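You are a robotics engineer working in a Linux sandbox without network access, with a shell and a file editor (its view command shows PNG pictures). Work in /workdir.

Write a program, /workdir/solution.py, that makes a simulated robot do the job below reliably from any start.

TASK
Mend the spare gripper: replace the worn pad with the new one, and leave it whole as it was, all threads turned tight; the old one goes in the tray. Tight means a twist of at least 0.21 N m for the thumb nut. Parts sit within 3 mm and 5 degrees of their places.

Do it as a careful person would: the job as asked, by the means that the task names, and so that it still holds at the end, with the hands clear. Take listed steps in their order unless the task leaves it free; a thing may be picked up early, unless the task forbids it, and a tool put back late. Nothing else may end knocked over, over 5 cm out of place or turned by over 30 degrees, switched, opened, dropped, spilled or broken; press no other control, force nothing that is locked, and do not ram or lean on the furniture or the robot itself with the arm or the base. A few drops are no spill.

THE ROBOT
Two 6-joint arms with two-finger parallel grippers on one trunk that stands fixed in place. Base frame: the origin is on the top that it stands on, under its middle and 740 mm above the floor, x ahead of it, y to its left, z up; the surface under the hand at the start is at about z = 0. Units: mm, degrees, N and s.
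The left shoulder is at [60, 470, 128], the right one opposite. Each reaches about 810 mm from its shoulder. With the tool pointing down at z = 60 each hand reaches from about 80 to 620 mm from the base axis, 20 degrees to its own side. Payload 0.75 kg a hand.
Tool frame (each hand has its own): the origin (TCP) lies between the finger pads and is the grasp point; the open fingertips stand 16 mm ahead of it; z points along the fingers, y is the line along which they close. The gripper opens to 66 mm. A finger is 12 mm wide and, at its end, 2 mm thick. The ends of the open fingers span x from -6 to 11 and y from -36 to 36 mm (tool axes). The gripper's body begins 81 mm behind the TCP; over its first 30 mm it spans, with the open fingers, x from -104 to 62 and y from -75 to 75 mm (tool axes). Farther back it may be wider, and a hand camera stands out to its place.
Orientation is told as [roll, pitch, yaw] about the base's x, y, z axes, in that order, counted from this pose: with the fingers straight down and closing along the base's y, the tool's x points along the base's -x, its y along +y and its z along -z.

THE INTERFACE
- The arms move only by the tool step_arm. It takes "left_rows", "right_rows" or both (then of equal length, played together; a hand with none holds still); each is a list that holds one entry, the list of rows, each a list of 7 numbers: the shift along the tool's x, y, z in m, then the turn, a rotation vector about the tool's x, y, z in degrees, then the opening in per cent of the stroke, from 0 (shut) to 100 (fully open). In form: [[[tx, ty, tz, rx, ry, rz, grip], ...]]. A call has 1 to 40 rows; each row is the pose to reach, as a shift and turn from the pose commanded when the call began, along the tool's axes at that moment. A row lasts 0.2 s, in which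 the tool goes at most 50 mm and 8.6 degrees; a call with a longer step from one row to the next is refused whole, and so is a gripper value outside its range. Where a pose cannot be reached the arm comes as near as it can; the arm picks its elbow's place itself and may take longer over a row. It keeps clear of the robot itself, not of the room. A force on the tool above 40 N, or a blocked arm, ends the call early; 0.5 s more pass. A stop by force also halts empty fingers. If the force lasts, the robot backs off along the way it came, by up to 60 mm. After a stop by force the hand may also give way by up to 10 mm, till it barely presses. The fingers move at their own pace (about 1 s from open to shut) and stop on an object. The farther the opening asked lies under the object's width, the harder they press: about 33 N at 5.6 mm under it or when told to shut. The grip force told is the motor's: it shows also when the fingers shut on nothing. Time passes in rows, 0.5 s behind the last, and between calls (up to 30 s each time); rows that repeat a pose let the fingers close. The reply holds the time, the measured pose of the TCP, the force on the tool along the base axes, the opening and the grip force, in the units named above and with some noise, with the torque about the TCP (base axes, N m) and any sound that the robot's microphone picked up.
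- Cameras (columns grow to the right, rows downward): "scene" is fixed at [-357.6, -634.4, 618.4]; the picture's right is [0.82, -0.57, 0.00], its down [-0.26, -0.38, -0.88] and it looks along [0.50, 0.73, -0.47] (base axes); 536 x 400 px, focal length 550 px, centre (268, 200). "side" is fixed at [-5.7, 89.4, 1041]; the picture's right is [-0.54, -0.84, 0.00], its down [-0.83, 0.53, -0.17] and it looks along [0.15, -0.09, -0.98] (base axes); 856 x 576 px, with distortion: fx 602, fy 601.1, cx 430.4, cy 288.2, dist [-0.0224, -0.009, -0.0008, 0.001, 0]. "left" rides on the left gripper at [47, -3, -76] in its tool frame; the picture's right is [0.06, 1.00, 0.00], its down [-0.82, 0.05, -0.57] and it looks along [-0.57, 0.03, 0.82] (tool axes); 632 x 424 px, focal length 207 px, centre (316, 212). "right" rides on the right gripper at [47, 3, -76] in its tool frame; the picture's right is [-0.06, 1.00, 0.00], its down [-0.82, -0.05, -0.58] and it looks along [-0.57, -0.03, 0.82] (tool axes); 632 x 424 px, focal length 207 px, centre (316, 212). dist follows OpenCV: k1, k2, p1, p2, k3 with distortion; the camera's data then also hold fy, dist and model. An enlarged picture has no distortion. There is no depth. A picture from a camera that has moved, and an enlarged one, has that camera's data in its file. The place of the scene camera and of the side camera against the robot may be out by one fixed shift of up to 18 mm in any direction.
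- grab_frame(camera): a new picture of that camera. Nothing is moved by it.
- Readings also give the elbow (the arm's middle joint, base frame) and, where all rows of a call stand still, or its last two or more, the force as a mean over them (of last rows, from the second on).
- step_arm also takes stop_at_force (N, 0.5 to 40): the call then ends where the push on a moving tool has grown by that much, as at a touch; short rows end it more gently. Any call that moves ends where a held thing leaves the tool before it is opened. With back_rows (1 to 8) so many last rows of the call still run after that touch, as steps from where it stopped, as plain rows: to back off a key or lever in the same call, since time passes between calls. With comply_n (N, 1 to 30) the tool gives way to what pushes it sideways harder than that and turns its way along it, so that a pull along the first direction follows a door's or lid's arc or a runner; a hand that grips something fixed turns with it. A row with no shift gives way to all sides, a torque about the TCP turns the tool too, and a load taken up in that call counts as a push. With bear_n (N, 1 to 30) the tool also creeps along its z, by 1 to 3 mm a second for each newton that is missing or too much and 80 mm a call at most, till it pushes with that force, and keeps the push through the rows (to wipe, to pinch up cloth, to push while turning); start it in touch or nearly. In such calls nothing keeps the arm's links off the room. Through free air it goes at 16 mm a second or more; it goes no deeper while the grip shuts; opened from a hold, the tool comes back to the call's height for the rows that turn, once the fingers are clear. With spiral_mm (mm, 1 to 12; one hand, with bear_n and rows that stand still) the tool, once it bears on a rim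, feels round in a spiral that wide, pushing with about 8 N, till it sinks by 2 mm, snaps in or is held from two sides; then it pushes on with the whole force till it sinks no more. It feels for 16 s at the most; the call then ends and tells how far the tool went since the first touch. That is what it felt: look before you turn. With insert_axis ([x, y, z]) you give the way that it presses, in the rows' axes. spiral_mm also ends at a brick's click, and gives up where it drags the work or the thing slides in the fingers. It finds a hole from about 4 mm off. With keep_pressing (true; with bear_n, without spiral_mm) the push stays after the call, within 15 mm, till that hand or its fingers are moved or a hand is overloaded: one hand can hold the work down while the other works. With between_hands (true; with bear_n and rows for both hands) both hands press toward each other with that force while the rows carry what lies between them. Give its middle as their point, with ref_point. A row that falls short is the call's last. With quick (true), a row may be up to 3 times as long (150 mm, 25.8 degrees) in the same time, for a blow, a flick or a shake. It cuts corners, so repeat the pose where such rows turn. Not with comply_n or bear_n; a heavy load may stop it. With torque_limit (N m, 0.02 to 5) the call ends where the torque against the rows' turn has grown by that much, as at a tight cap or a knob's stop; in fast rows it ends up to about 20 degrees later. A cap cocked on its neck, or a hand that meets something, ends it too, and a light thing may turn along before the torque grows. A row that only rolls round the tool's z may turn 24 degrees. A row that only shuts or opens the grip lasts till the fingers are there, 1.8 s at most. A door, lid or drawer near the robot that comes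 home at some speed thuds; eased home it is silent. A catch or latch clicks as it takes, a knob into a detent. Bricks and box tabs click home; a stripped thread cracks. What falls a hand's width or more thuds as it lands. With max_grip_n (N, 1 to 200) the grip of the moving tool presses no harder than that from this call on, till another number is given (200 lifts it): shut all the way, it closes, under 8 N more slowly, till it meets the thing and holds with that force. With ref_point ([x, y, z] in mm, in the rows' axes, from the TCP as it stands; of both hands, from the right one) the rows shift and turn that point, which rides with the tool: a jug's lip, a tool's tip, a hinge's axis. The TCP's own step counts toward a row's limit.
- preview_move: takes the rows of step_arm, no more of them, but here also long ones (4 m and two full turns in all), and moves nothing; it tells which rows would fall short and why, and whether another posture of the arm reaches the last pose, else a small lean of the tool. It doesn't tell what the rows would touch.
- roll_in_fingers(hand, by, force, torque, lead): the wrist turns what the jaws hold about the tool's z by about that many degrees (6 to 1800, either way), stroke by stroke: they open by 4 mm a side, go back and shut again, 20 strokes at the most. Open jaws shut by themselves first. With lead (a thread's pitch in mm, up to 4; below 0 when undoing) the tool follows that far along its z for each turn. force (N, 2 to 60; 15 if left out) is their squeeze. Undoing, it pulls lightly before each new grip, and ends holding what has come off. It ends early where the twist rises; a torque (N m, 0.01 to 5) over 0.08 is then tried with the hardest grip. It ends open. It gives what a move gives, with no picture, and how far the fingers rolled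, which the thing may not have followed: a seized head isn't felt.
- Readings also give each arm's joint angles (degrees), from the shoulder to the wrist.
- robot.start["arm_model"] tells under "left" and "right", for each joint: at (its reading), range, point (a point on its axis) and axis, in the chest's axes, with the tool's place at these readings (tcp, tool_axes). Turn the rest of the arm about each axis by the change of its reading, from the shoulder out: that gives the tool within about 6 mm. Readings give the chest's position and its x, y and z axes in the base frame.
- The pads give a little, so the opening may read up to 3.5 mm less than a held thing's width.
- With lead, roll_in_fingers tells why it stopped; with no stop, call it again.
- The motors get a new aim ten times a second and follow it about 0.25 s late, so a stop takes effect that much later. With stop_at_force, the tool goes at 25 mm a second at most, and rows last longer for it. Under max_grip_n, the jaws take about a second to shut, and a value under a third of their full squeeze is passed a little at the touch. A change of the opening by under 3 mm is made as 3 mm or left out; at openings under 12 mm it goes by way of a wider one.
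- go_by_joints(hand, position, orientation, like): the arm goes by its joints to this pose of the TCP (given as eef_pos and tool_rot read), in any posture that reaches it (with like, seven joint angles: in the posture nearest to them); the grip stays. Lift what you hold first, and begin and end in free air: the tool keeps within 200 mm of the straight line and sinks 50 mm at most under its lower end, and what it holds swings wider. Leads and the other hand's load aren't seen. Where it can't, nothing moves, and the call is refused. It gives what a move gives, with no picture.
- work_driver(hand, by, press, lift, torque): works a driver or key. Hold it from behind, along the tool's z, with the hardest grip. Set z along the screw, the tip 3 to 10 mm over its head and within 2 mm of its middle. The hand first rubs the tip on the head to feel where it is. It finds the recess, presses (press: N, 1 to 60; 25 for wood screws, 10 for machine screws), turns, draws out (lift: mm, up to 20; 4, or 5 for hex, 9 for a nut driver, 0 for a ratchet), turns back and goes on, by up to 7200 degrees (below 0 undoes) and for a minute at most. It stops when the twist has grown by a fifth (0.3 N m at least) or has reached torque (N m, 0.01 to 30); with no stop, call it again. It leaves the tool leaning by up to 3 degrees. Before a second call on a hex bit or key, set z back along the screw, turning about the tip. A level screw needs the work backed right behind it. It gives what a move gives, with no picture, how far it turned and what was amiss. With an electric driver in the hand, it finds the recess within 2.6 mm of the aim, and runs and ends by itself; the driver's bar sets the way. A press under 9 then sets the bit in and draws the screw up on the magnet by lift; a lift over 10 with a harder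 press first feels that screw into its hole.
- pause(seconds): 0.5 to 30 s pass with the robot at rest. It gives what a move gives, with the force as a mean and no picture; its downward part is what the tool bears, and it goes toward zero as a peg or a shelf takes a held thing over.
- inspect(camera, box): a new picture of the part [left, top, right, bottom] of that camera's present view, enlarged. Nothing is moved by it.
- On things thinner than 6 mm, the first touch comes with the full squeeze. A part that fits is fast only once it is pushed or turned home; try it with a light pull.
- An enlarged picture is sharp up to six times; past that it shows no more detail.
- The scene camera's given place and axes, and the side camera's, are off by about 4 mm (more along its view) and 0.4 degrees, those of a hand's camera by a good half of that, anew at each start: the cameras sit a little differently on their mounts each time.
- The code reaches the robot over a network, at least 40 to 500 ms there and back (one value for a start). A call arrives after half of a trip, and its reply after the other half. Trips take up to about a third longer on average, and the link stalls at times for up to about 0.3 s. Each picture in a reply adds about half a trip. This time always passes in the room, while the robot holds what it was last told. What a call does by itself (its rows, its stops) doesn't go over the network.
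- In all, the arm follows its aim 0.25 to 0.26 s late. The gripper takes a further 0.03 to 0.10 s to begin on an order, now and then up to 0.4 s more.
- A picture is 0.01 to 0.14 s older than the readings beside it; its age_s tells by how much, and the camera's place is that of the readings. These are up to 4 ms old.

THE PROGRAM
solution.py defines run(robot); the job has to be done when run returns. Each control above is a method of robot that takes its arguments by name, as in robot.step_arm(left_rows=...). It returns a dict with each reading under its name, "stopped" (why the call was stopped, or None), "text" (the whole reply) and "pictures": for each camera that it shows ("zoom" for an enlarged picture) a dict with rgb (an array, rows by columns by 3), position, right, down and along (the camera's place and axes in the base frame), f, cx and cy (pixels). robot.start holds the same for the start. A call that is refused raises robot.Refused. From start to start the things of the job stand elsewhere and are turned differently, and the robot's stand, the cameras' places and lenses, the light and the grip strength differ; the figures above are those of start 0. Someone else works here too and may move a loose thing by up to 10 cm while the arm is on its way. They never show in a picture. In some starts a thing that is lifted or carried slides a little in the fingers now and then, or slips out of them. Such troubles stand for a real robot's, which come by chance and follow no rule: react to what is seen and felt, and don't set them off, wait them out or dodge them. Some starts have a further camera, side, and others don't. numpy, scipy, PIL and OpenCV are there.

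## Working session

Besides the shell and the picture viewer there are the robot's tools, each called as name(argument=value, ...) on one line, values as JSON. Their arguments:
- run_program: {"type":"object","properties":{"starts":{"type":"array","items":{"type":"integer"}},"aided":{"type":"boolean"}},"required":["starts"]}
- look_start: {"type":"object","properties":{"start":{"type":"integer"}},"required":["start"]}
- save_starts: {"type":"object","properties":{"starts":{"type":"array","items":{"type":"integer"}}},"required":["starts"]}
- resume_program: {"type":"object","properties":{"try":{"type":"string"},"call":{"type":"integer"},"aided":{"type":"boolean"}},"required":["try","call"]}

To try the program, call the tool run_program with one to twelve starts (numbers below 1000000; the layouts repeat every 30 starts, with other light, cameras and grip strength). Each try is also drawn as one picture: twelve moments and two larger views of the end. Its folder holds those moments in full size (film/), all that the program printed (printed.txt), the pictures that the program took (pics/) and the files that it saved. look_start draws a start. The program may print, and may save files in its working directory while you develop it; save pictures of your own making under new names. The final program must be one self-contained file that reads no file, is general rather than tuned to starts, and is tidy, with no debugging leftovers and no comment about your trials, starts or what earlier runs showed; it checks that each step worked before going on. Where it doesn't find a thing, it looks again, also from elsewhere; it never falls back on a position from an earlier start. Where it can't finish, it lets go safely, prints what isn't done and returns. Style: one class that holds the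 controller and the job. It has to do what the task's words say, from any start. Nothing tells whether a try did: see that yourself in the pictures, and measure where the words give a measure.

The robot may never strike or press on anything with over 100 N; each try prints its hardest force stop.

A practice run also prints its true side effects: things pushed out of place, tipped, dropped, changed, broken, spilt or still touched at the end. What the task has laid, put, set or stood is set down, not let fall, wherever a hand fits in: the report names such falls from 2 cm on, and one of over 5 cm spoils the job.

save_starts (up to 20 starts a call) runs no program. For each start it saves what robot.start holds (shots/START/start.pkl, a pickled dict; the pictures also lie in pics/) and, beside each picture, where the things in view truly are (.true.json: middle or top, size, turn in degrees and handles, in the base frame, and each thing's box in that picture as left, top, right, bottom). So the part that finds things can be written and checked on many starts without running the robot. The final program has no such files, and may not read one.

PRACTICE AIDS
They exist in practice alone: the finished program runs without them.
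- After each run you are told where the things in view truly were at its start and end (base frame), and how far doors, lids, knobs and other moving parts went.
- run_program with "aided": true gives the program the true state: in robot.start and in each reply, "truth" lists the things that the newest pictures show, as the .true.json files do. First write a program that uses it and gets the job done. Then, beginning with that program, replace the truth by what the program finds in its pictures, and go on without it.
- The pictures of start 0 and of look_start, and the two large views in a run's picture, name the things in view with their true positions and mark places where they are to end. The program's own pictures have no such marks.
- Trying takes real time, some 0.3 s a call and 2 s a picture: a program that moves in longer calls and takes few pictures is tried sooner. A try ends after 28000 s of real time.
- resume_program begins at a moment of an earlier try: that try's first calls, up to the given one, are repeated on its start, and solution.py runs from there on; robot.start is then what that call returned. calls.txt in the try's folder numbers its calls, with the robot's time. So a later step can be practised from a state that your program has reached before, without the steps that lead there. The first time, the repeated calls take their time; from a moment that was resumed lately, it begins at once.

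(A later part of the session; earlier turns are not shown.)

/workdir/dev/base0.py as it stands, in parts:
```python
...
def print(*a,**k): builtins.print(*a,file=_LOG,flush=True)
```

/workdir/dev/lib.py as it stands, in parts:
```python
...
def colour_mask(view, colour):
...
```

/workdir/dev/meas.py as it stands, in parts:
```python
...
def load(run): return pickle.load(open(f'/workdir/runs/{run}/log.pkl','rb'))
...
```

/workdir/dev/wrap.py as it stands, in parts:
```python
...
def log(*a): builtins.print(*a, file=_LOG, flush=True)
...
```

View /tmp/m.png

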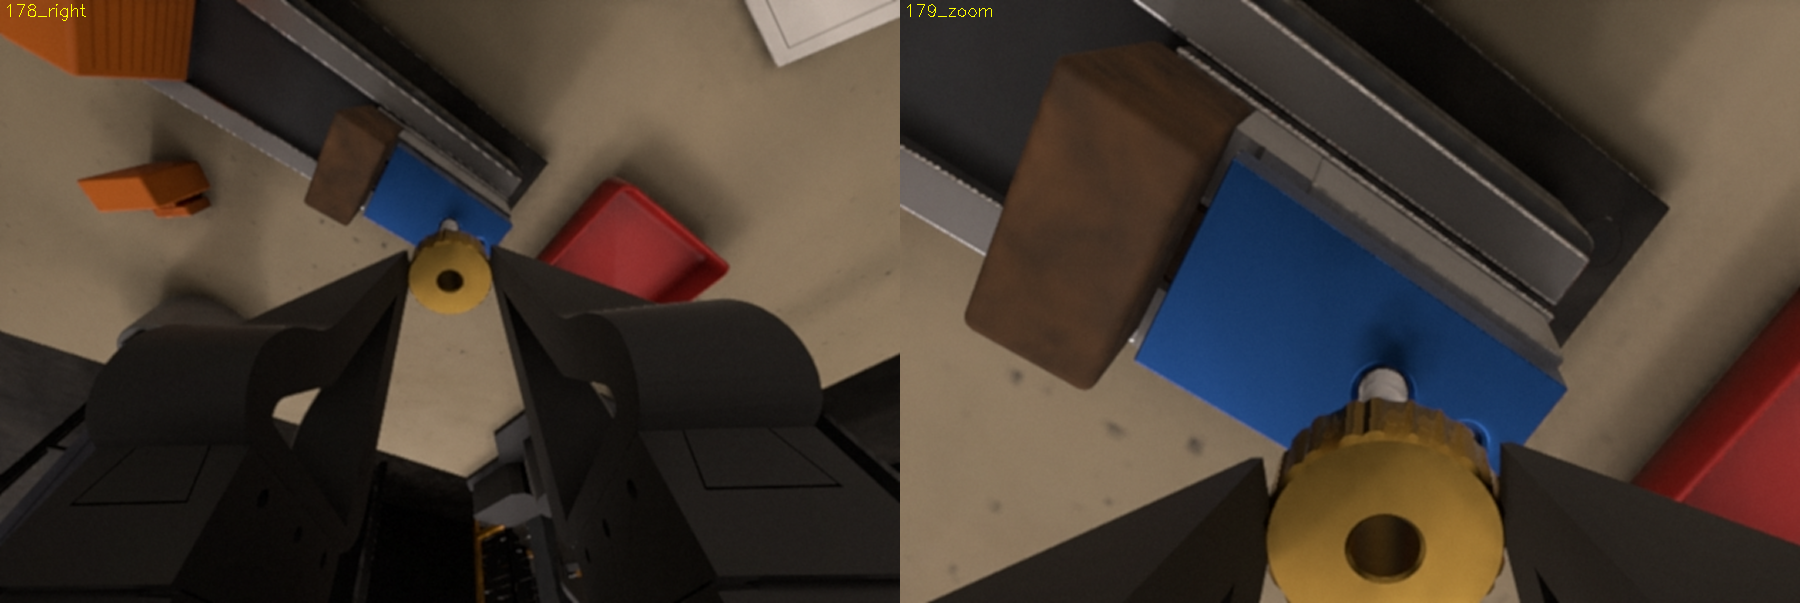

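```bash
cd /workdir && cat dev/m7.py | head -20; cat > dev/lay.py <<'E'
import json,glob,numpy as np,cv2
def truth(s):
    th={}
    for f in glob.glob(f'/workdir/shots/{s}/pics/*.true.json'):
        d=json.load(open(f)); d=d if isinstance(d,list) else d.get('things',d)
        for t in d:
            if 'size' in t and 'centre' in t: th[(t['name'],tuple(t['centre']))]=t
    return list(th.values())
if __name__=='__main__':
    ims=[]
    for s in range(30):
        im=np.full((300,380,3),255,np.uint8); k=0.38
        P=lambda x,y:(int(190-y*k),int(265-x*k))
        def rect(c,sz,yaw,col,fill=1):
            a=np.radians(yaw); R=np.array([[np.cos(a),-np.sin(a)],[np.sin(a),np.cos(a)]])
            pts=np.array([P(*(np.array(c[:2])+R@(np.array(q)*sz[:2]/2))) for q in((1,1),(1,-1),(-1,-1),(-1,1))])
            cv2.fillConvexPoly(im,pts,col) if fill else cv2.polylines(im,[pts],True,col)
        for y in(-470,470): cv2.circle(im,P(60,y),int(590*k),(0,200,0),1); cv2.circle(im,P(60,y),int(80*k),(0,0,0),-1)
        cv2.circle(im,P(0,0),int(52*k),(90,90,90),-1)
        T=truth(s); n=min([t for t in T if t['name']=='thumb nut'],key=lambda t:t['centre'][1])['centre']
        rect((n[0],n[1]+98),np.array([100,300]),0,(60,60,60)); cv2.circle(im,P(n[0],n[1]+50),4,(0,255,255),-1)
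        for t in T:
            col={'new pad':(0,120,255),'tray':(0,0,200),'leaflet':(200,200,200),'work gloves':(150,200,150)}.get(t['name'])
            if col: rect(t['centre'],np.array(t['size']),t['yaw'],col)
            if t['name']=='new pad': a=np.radians(t['yaw']); cv2.line(im,P(*t['centre'][:2]),P(t['centre'][0]+50*np.cos(a),t['centre'][1]+50*np.sin(a)),(255,0,0),1)
        cv2.putText(im,str(s),(4,16),0,.6,(0,0,0),2); cv2.rectangle(im,(0,0),(379,299),(0,0,0)); ims.append(im)
    cv2.imwrite('/tmp/lay.png',np.vstack([np.hstack(ims[i:i+5]) for i in range(0,30,5)]))
E
python dev/lay.py
```

```text
from ba import *
import json
def truth(s):
    th={}
    for c in('scene','side','left','right'):
        for t in json.load(open(f'/workdir/shots/{s}/pics/000_{c}.true.json'))['things']:
            if 'centre' in t: th[(t['name'],tuple(t['centre']))]=t
    return list(th.values())
if __name__=='__main__':
  st={}
  for s in range(30):
    d=pickle.load(open(f'../shots/{s}/start.pkl','rb')); th=truth(s)
    N=min([t['centre'] for t in th if t['name']=='thumb nut'],key=lambda c:c[1]); F=pose([N[0],N[1],0]); S=fixture()
    for c,p in d['pictures'].items():
        T0=inv(campose(p))@F
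        try: T,q=fit(p,S,T0,[(TABLE,T0)],[12,12,12,1,1,1],[0,0,100],reaches=(12,8,4,3))
        except Exception as e: continue
        if q<0.6 or c in('left','right'): continue
        pts=dict(blue=[(0,26,98),(0,170,98)],brass=[(9,0,116),(-9,196,116)],brown=[(0,50,114)],orange=[(0,146,114)],table=[(-80,0,0),(-80,100,0),(-80,-50,0),(-80,200,0),(0,280,0)])
        pts['red']=[np.array(t['centre'])*[1,1,0]-F[:3,3]+[0,0,4] for t in th if t['name']=='tray']
```

View /tmp/lay.png

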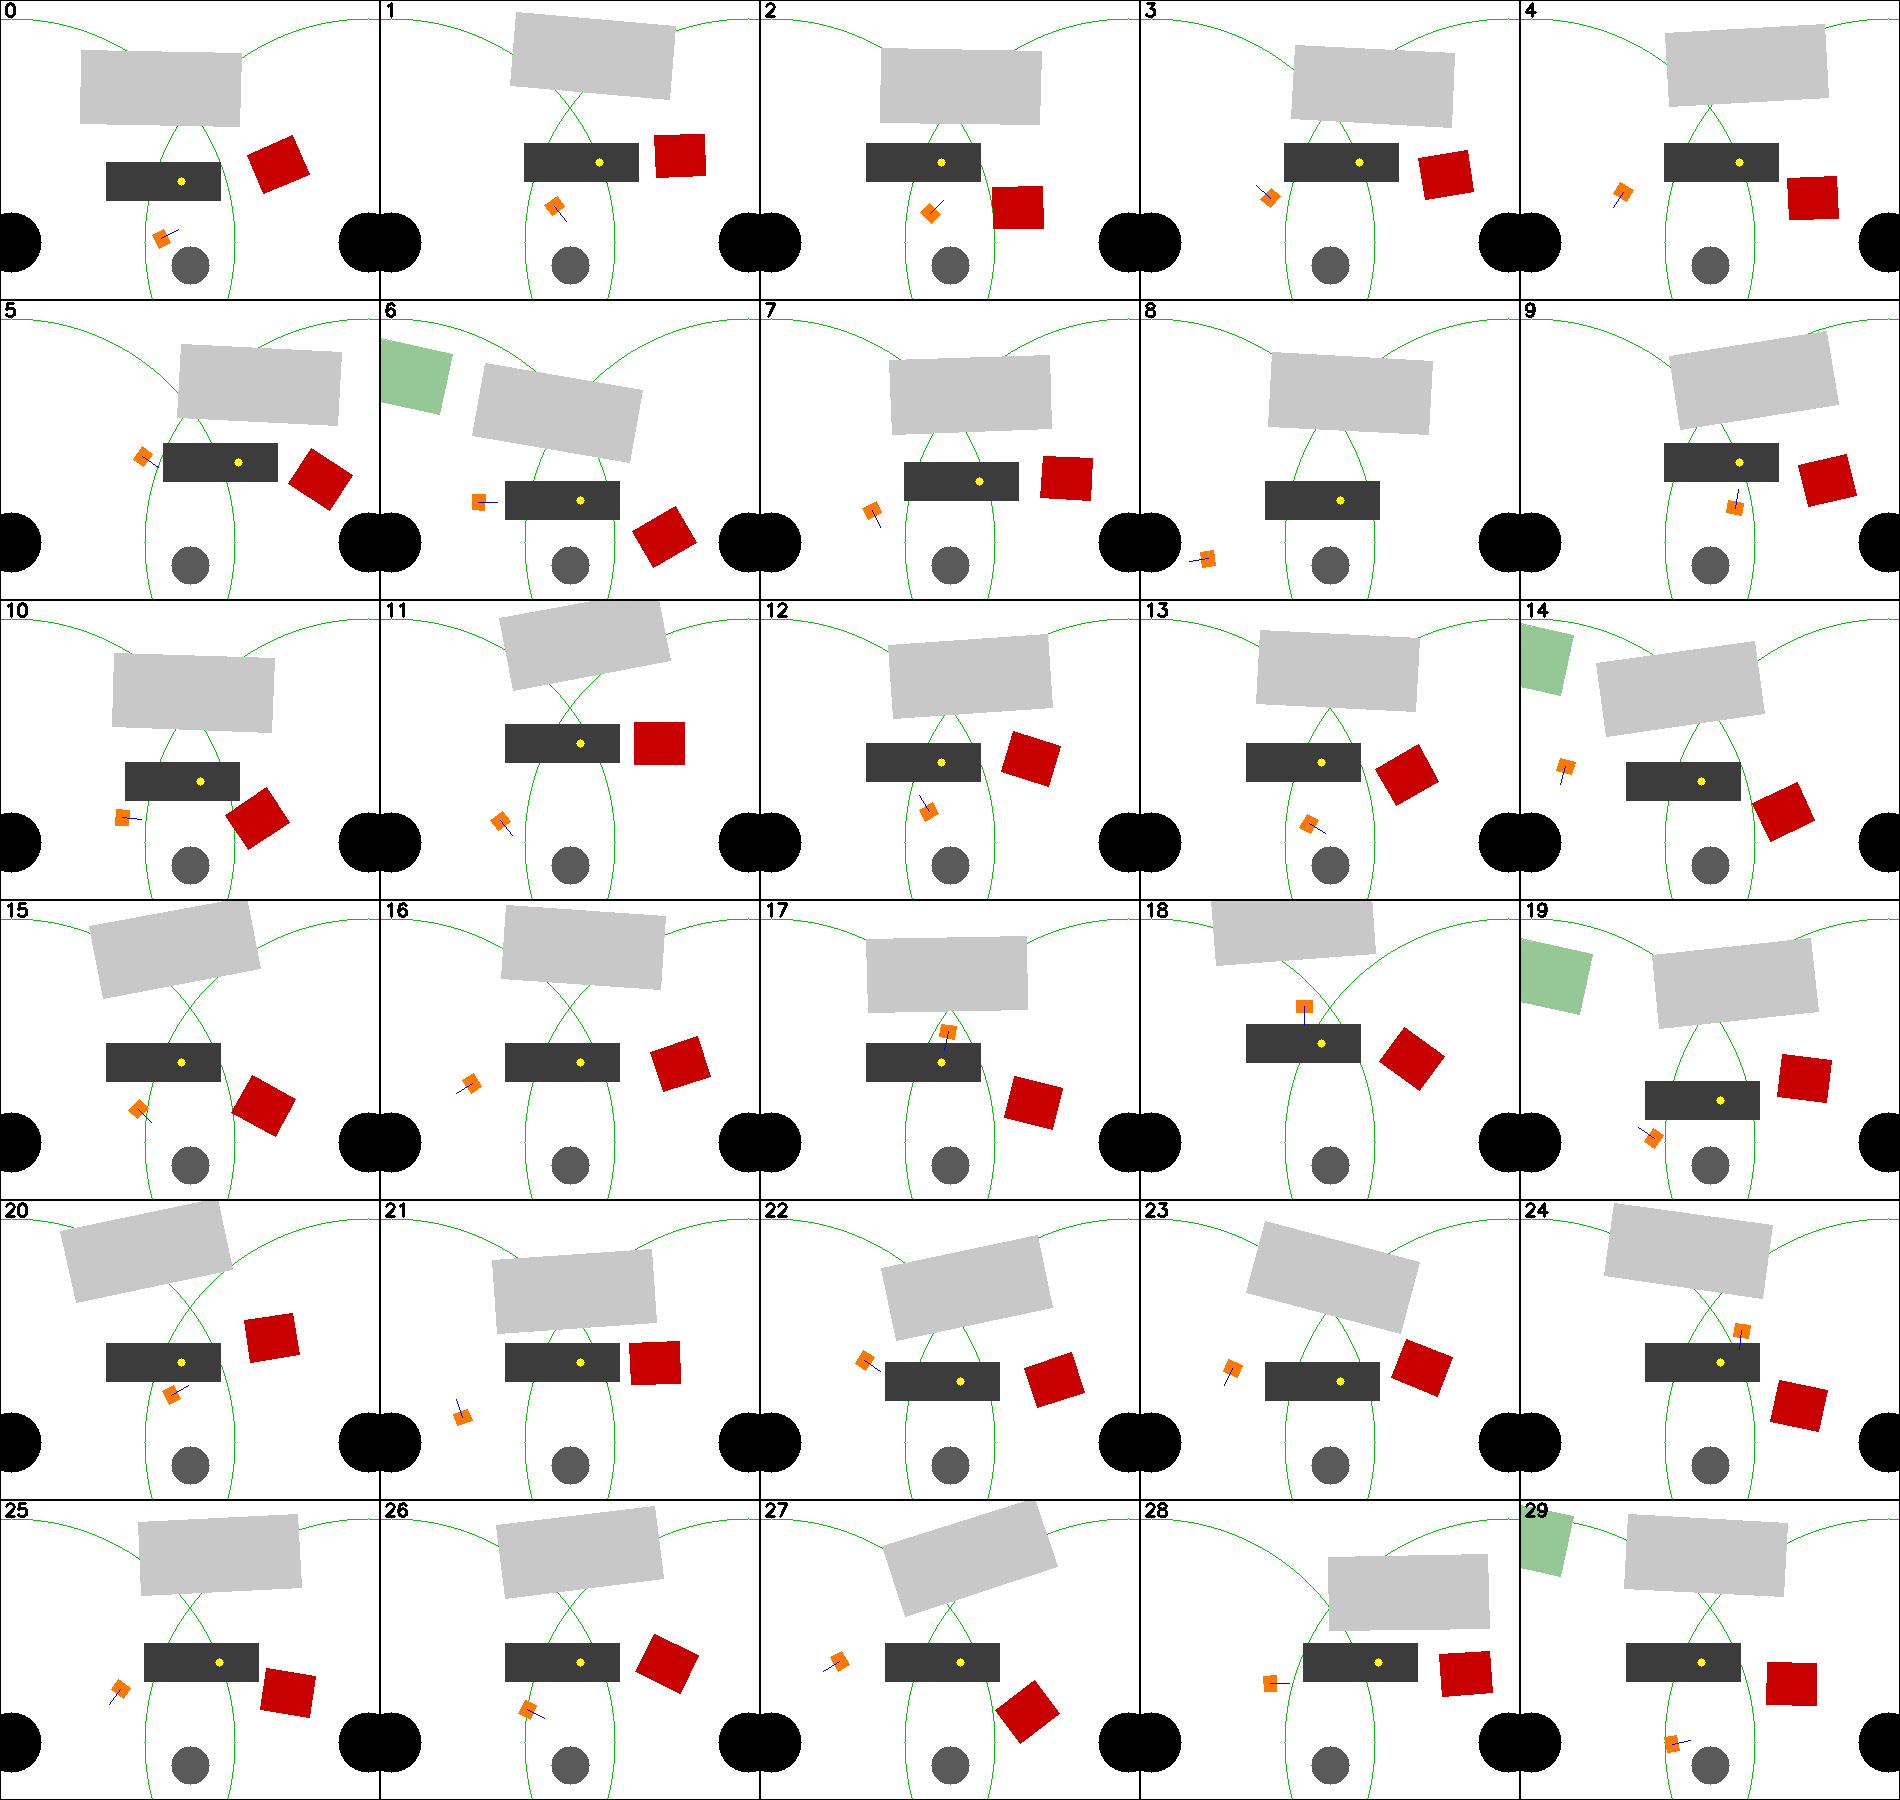

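```bash
cd /workdir && python - <<'E'
import pickle,numpy as np,glob
np.set_printoptions(precision=2,suppress=True,linewidth=160)
for f in ['runs/008_start1/rec.pkl','runs/008_start10/rec.pkl']:
    R=pickle.load(open(f,'rb')); F=np.array([r['right_wrist_force']+r['right_moment'] for c,a,r in R if c=='step_arm'])
    print(f,F.mean(0),F.std(0),abs(F).max(0), [k for k in R[10][2] if 'mean' in k])
for f in ['runs/007_start3/log.pkl','runs/007_start10/log.pkl']:
    R=pickle.load(open(f,'rb')); F=np.array([r['right_wrist_force']+r['right_moment'] for c,t,a,r,_ in R if c=='step_arm'])
    print(f,F.mean(0),F.std(0),abs(F).max(0))
F=np.array([pickle.load(open(f'shots/{s}/start.pkl','rb'))['right_wrist_force'] for s in range(30)]); print(F.T)
R=pickle.load(open('runs/011_start1/rec.pkl','rb')); print(R[98][2]['text'])
E
```

```text
runs/008_start1/rec.pkl [ 0.34  0.41 -0.26 -0.01  0.   -0.01] [1.18 1.92 0.99 0.03 0.03 0.03] [2.5  3.7  2.5  0.07 0.07 0.06] []
runs/008_start10/rec.pkl [ 0.12  0.36 -0.13 -0.01 -0.01 -0.01] [1.02 2.27 1.   0.03 0.03 0.03] [2.5  3.8  2.7  0.08 0.07 0.07] []
runs/007_start3/log.pkl [-0.13 -0.24 -0.17  0.01  0.    0.  ] [1.04 1.67 0.78 0.03 0.03 0.03] [2.8  3.4  2.1  0.09 0.08 0.1 ]
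runs/007_start10/log.pkl [-0.08 -0.19 -0.19  0.    0.01 -0.  ] [0.95 1.98 0.88 0.03 0.03 0.03] [2.2  3.8  2.4  0.09 0.07 0.07]
[[-0.1  0.2 -1.5  0.  -0.4 -0.4  0.1  0.  -0.2  1.  -0.9  0.3 -0.1 -0.3  0.5 -0.4 -1.   0.2 -0.3 -0.8 -0.4  0.   0.3 -0.2 -0.8 -0.7  0.2  0.  -0.5 -0.2]
 [-0.2  0.3 -0.5 -0.3 -0.5  0.2 -0.2 -0.5 -0.1 -0.4 -0.1  0.5 -0.8  0.1 -0.6  0.5  0.4  0.1 -0.4 -0.6 -0.1 -0.1  0.4 -0.2 -1.3 -0.6 -0.2 -0.5  1.1  0.2]
 [-0.7 -0.4 -0.4  0.3 -0.2  0.9  0.  -0.9 -0.3  0.5  0.3  0.  -0.3  0.1  0.9 -1.  -0.4 -0.3 -0.1 -0.5 -0.4  0.3 -0.2 -0.5 -0.5 -0.1  1.7  0.2 -0.4 -0.1]]
time: 141.5
left_eef_pos: [295.7, 453.2, 297.6]
left_tool_rot: [-1.2, 0.0, -0.1]
left_wrist_force: [0.0, -0.4, 0.1]
left_moment: [0.0, -0.02, -0.04]
left_opening: 66.0
left_finger_force: 0.1
left_joint angles: [3.1, -21.8, 0.0, 98.6, 1.2, 103.2, 3.2]
left_elbow: [3.9, 473.0, 429.1]
right_eef_pos: [271.6, -126.0, 128.5]
right_tool_rot: [0.3, 0.2, -147.6]
right_wrist_force: [2.2, 3.9, -13.8]
right_moment: [0.08, -0.13, -0.08]
right_opening: 28.6
right_finger_force: 23.1
right_joint angles: [58.6, 10.9, 0.0, 95.1, -0.4, 73.9, -153.7]
right_elbow: [120.1, -372.0, 411.0]
right joints allow a turn about the tool's z of: [320.0, -20.0]
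chest position: [-0.1, 0.0, 128.1]
chest axes: [[1.0, 0.0, -0.0001], [0.0, 1.0, 0.0], [0.0001, 0.0, 1.0]]
```

```bash
cd /workdir && cat > dev/n1.py <<'E'
from lib import *
import pickle
def mask2(view):
    tone = np.log(cv2.GaussianBlur(view["rgb"].astype(np.float32), (0, 0), 1.0) + 10)
    warm, yellow, bright = tone[..., 0] - tone[..., 1], tone[..., 1] - tone[..., 2], tone.mean(axis=2)
    t=colour_mask(view,'table'); w0,y0,b0=(np.median(a[t]) for a in (warm,yellow,bright))
    table=(abs(warm-w0)<0.07)&(yellow>y0-0.07)&(yellow<y0+0.12)&(bright>b0-0.75)
    white=(abs(warm-w0+0.07)<0.1)&(yellow<y0-0.1)&(yellow>y0-0.3)&(bright>b0-0.3)
    return table,white,(w0,y0,b0)
ims=[]
for s in range(0,30,2):
    d=pickle.load(open(f'../shots/{s}/start.pkl','rb')); v=d['pictures']['right']
    t,w,ref=mask2(v); im=v['rgb'][:,:,::-1].copy(); o=im.copy(); o[t]=(0,160,0); o[w]=(255,200,200)
    for c,col in dict(brass=(0,255,255),blue=(255,0,0),orange=(0,128,255),red=(0,0,255)).items(): o[colour_mask(v,c)]=col
    cv2.putText(im,'%d %.2f %.2f %.2f'%(s,*ref),(4,410),0,.9,(0,255,255),2)
    ims.append(cv2.resize(np.hstack([im,o]),None,fx=.5,fy=.5,interpolation=cv2.INTER_AREA))
cv2.imwrite('/tmp/m.png',np.vstack([np.hstack(ims[i:i+3]) for i in range(0,15,3)]))
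E
cd dev && python n1.py
```

```text
(no output)
```

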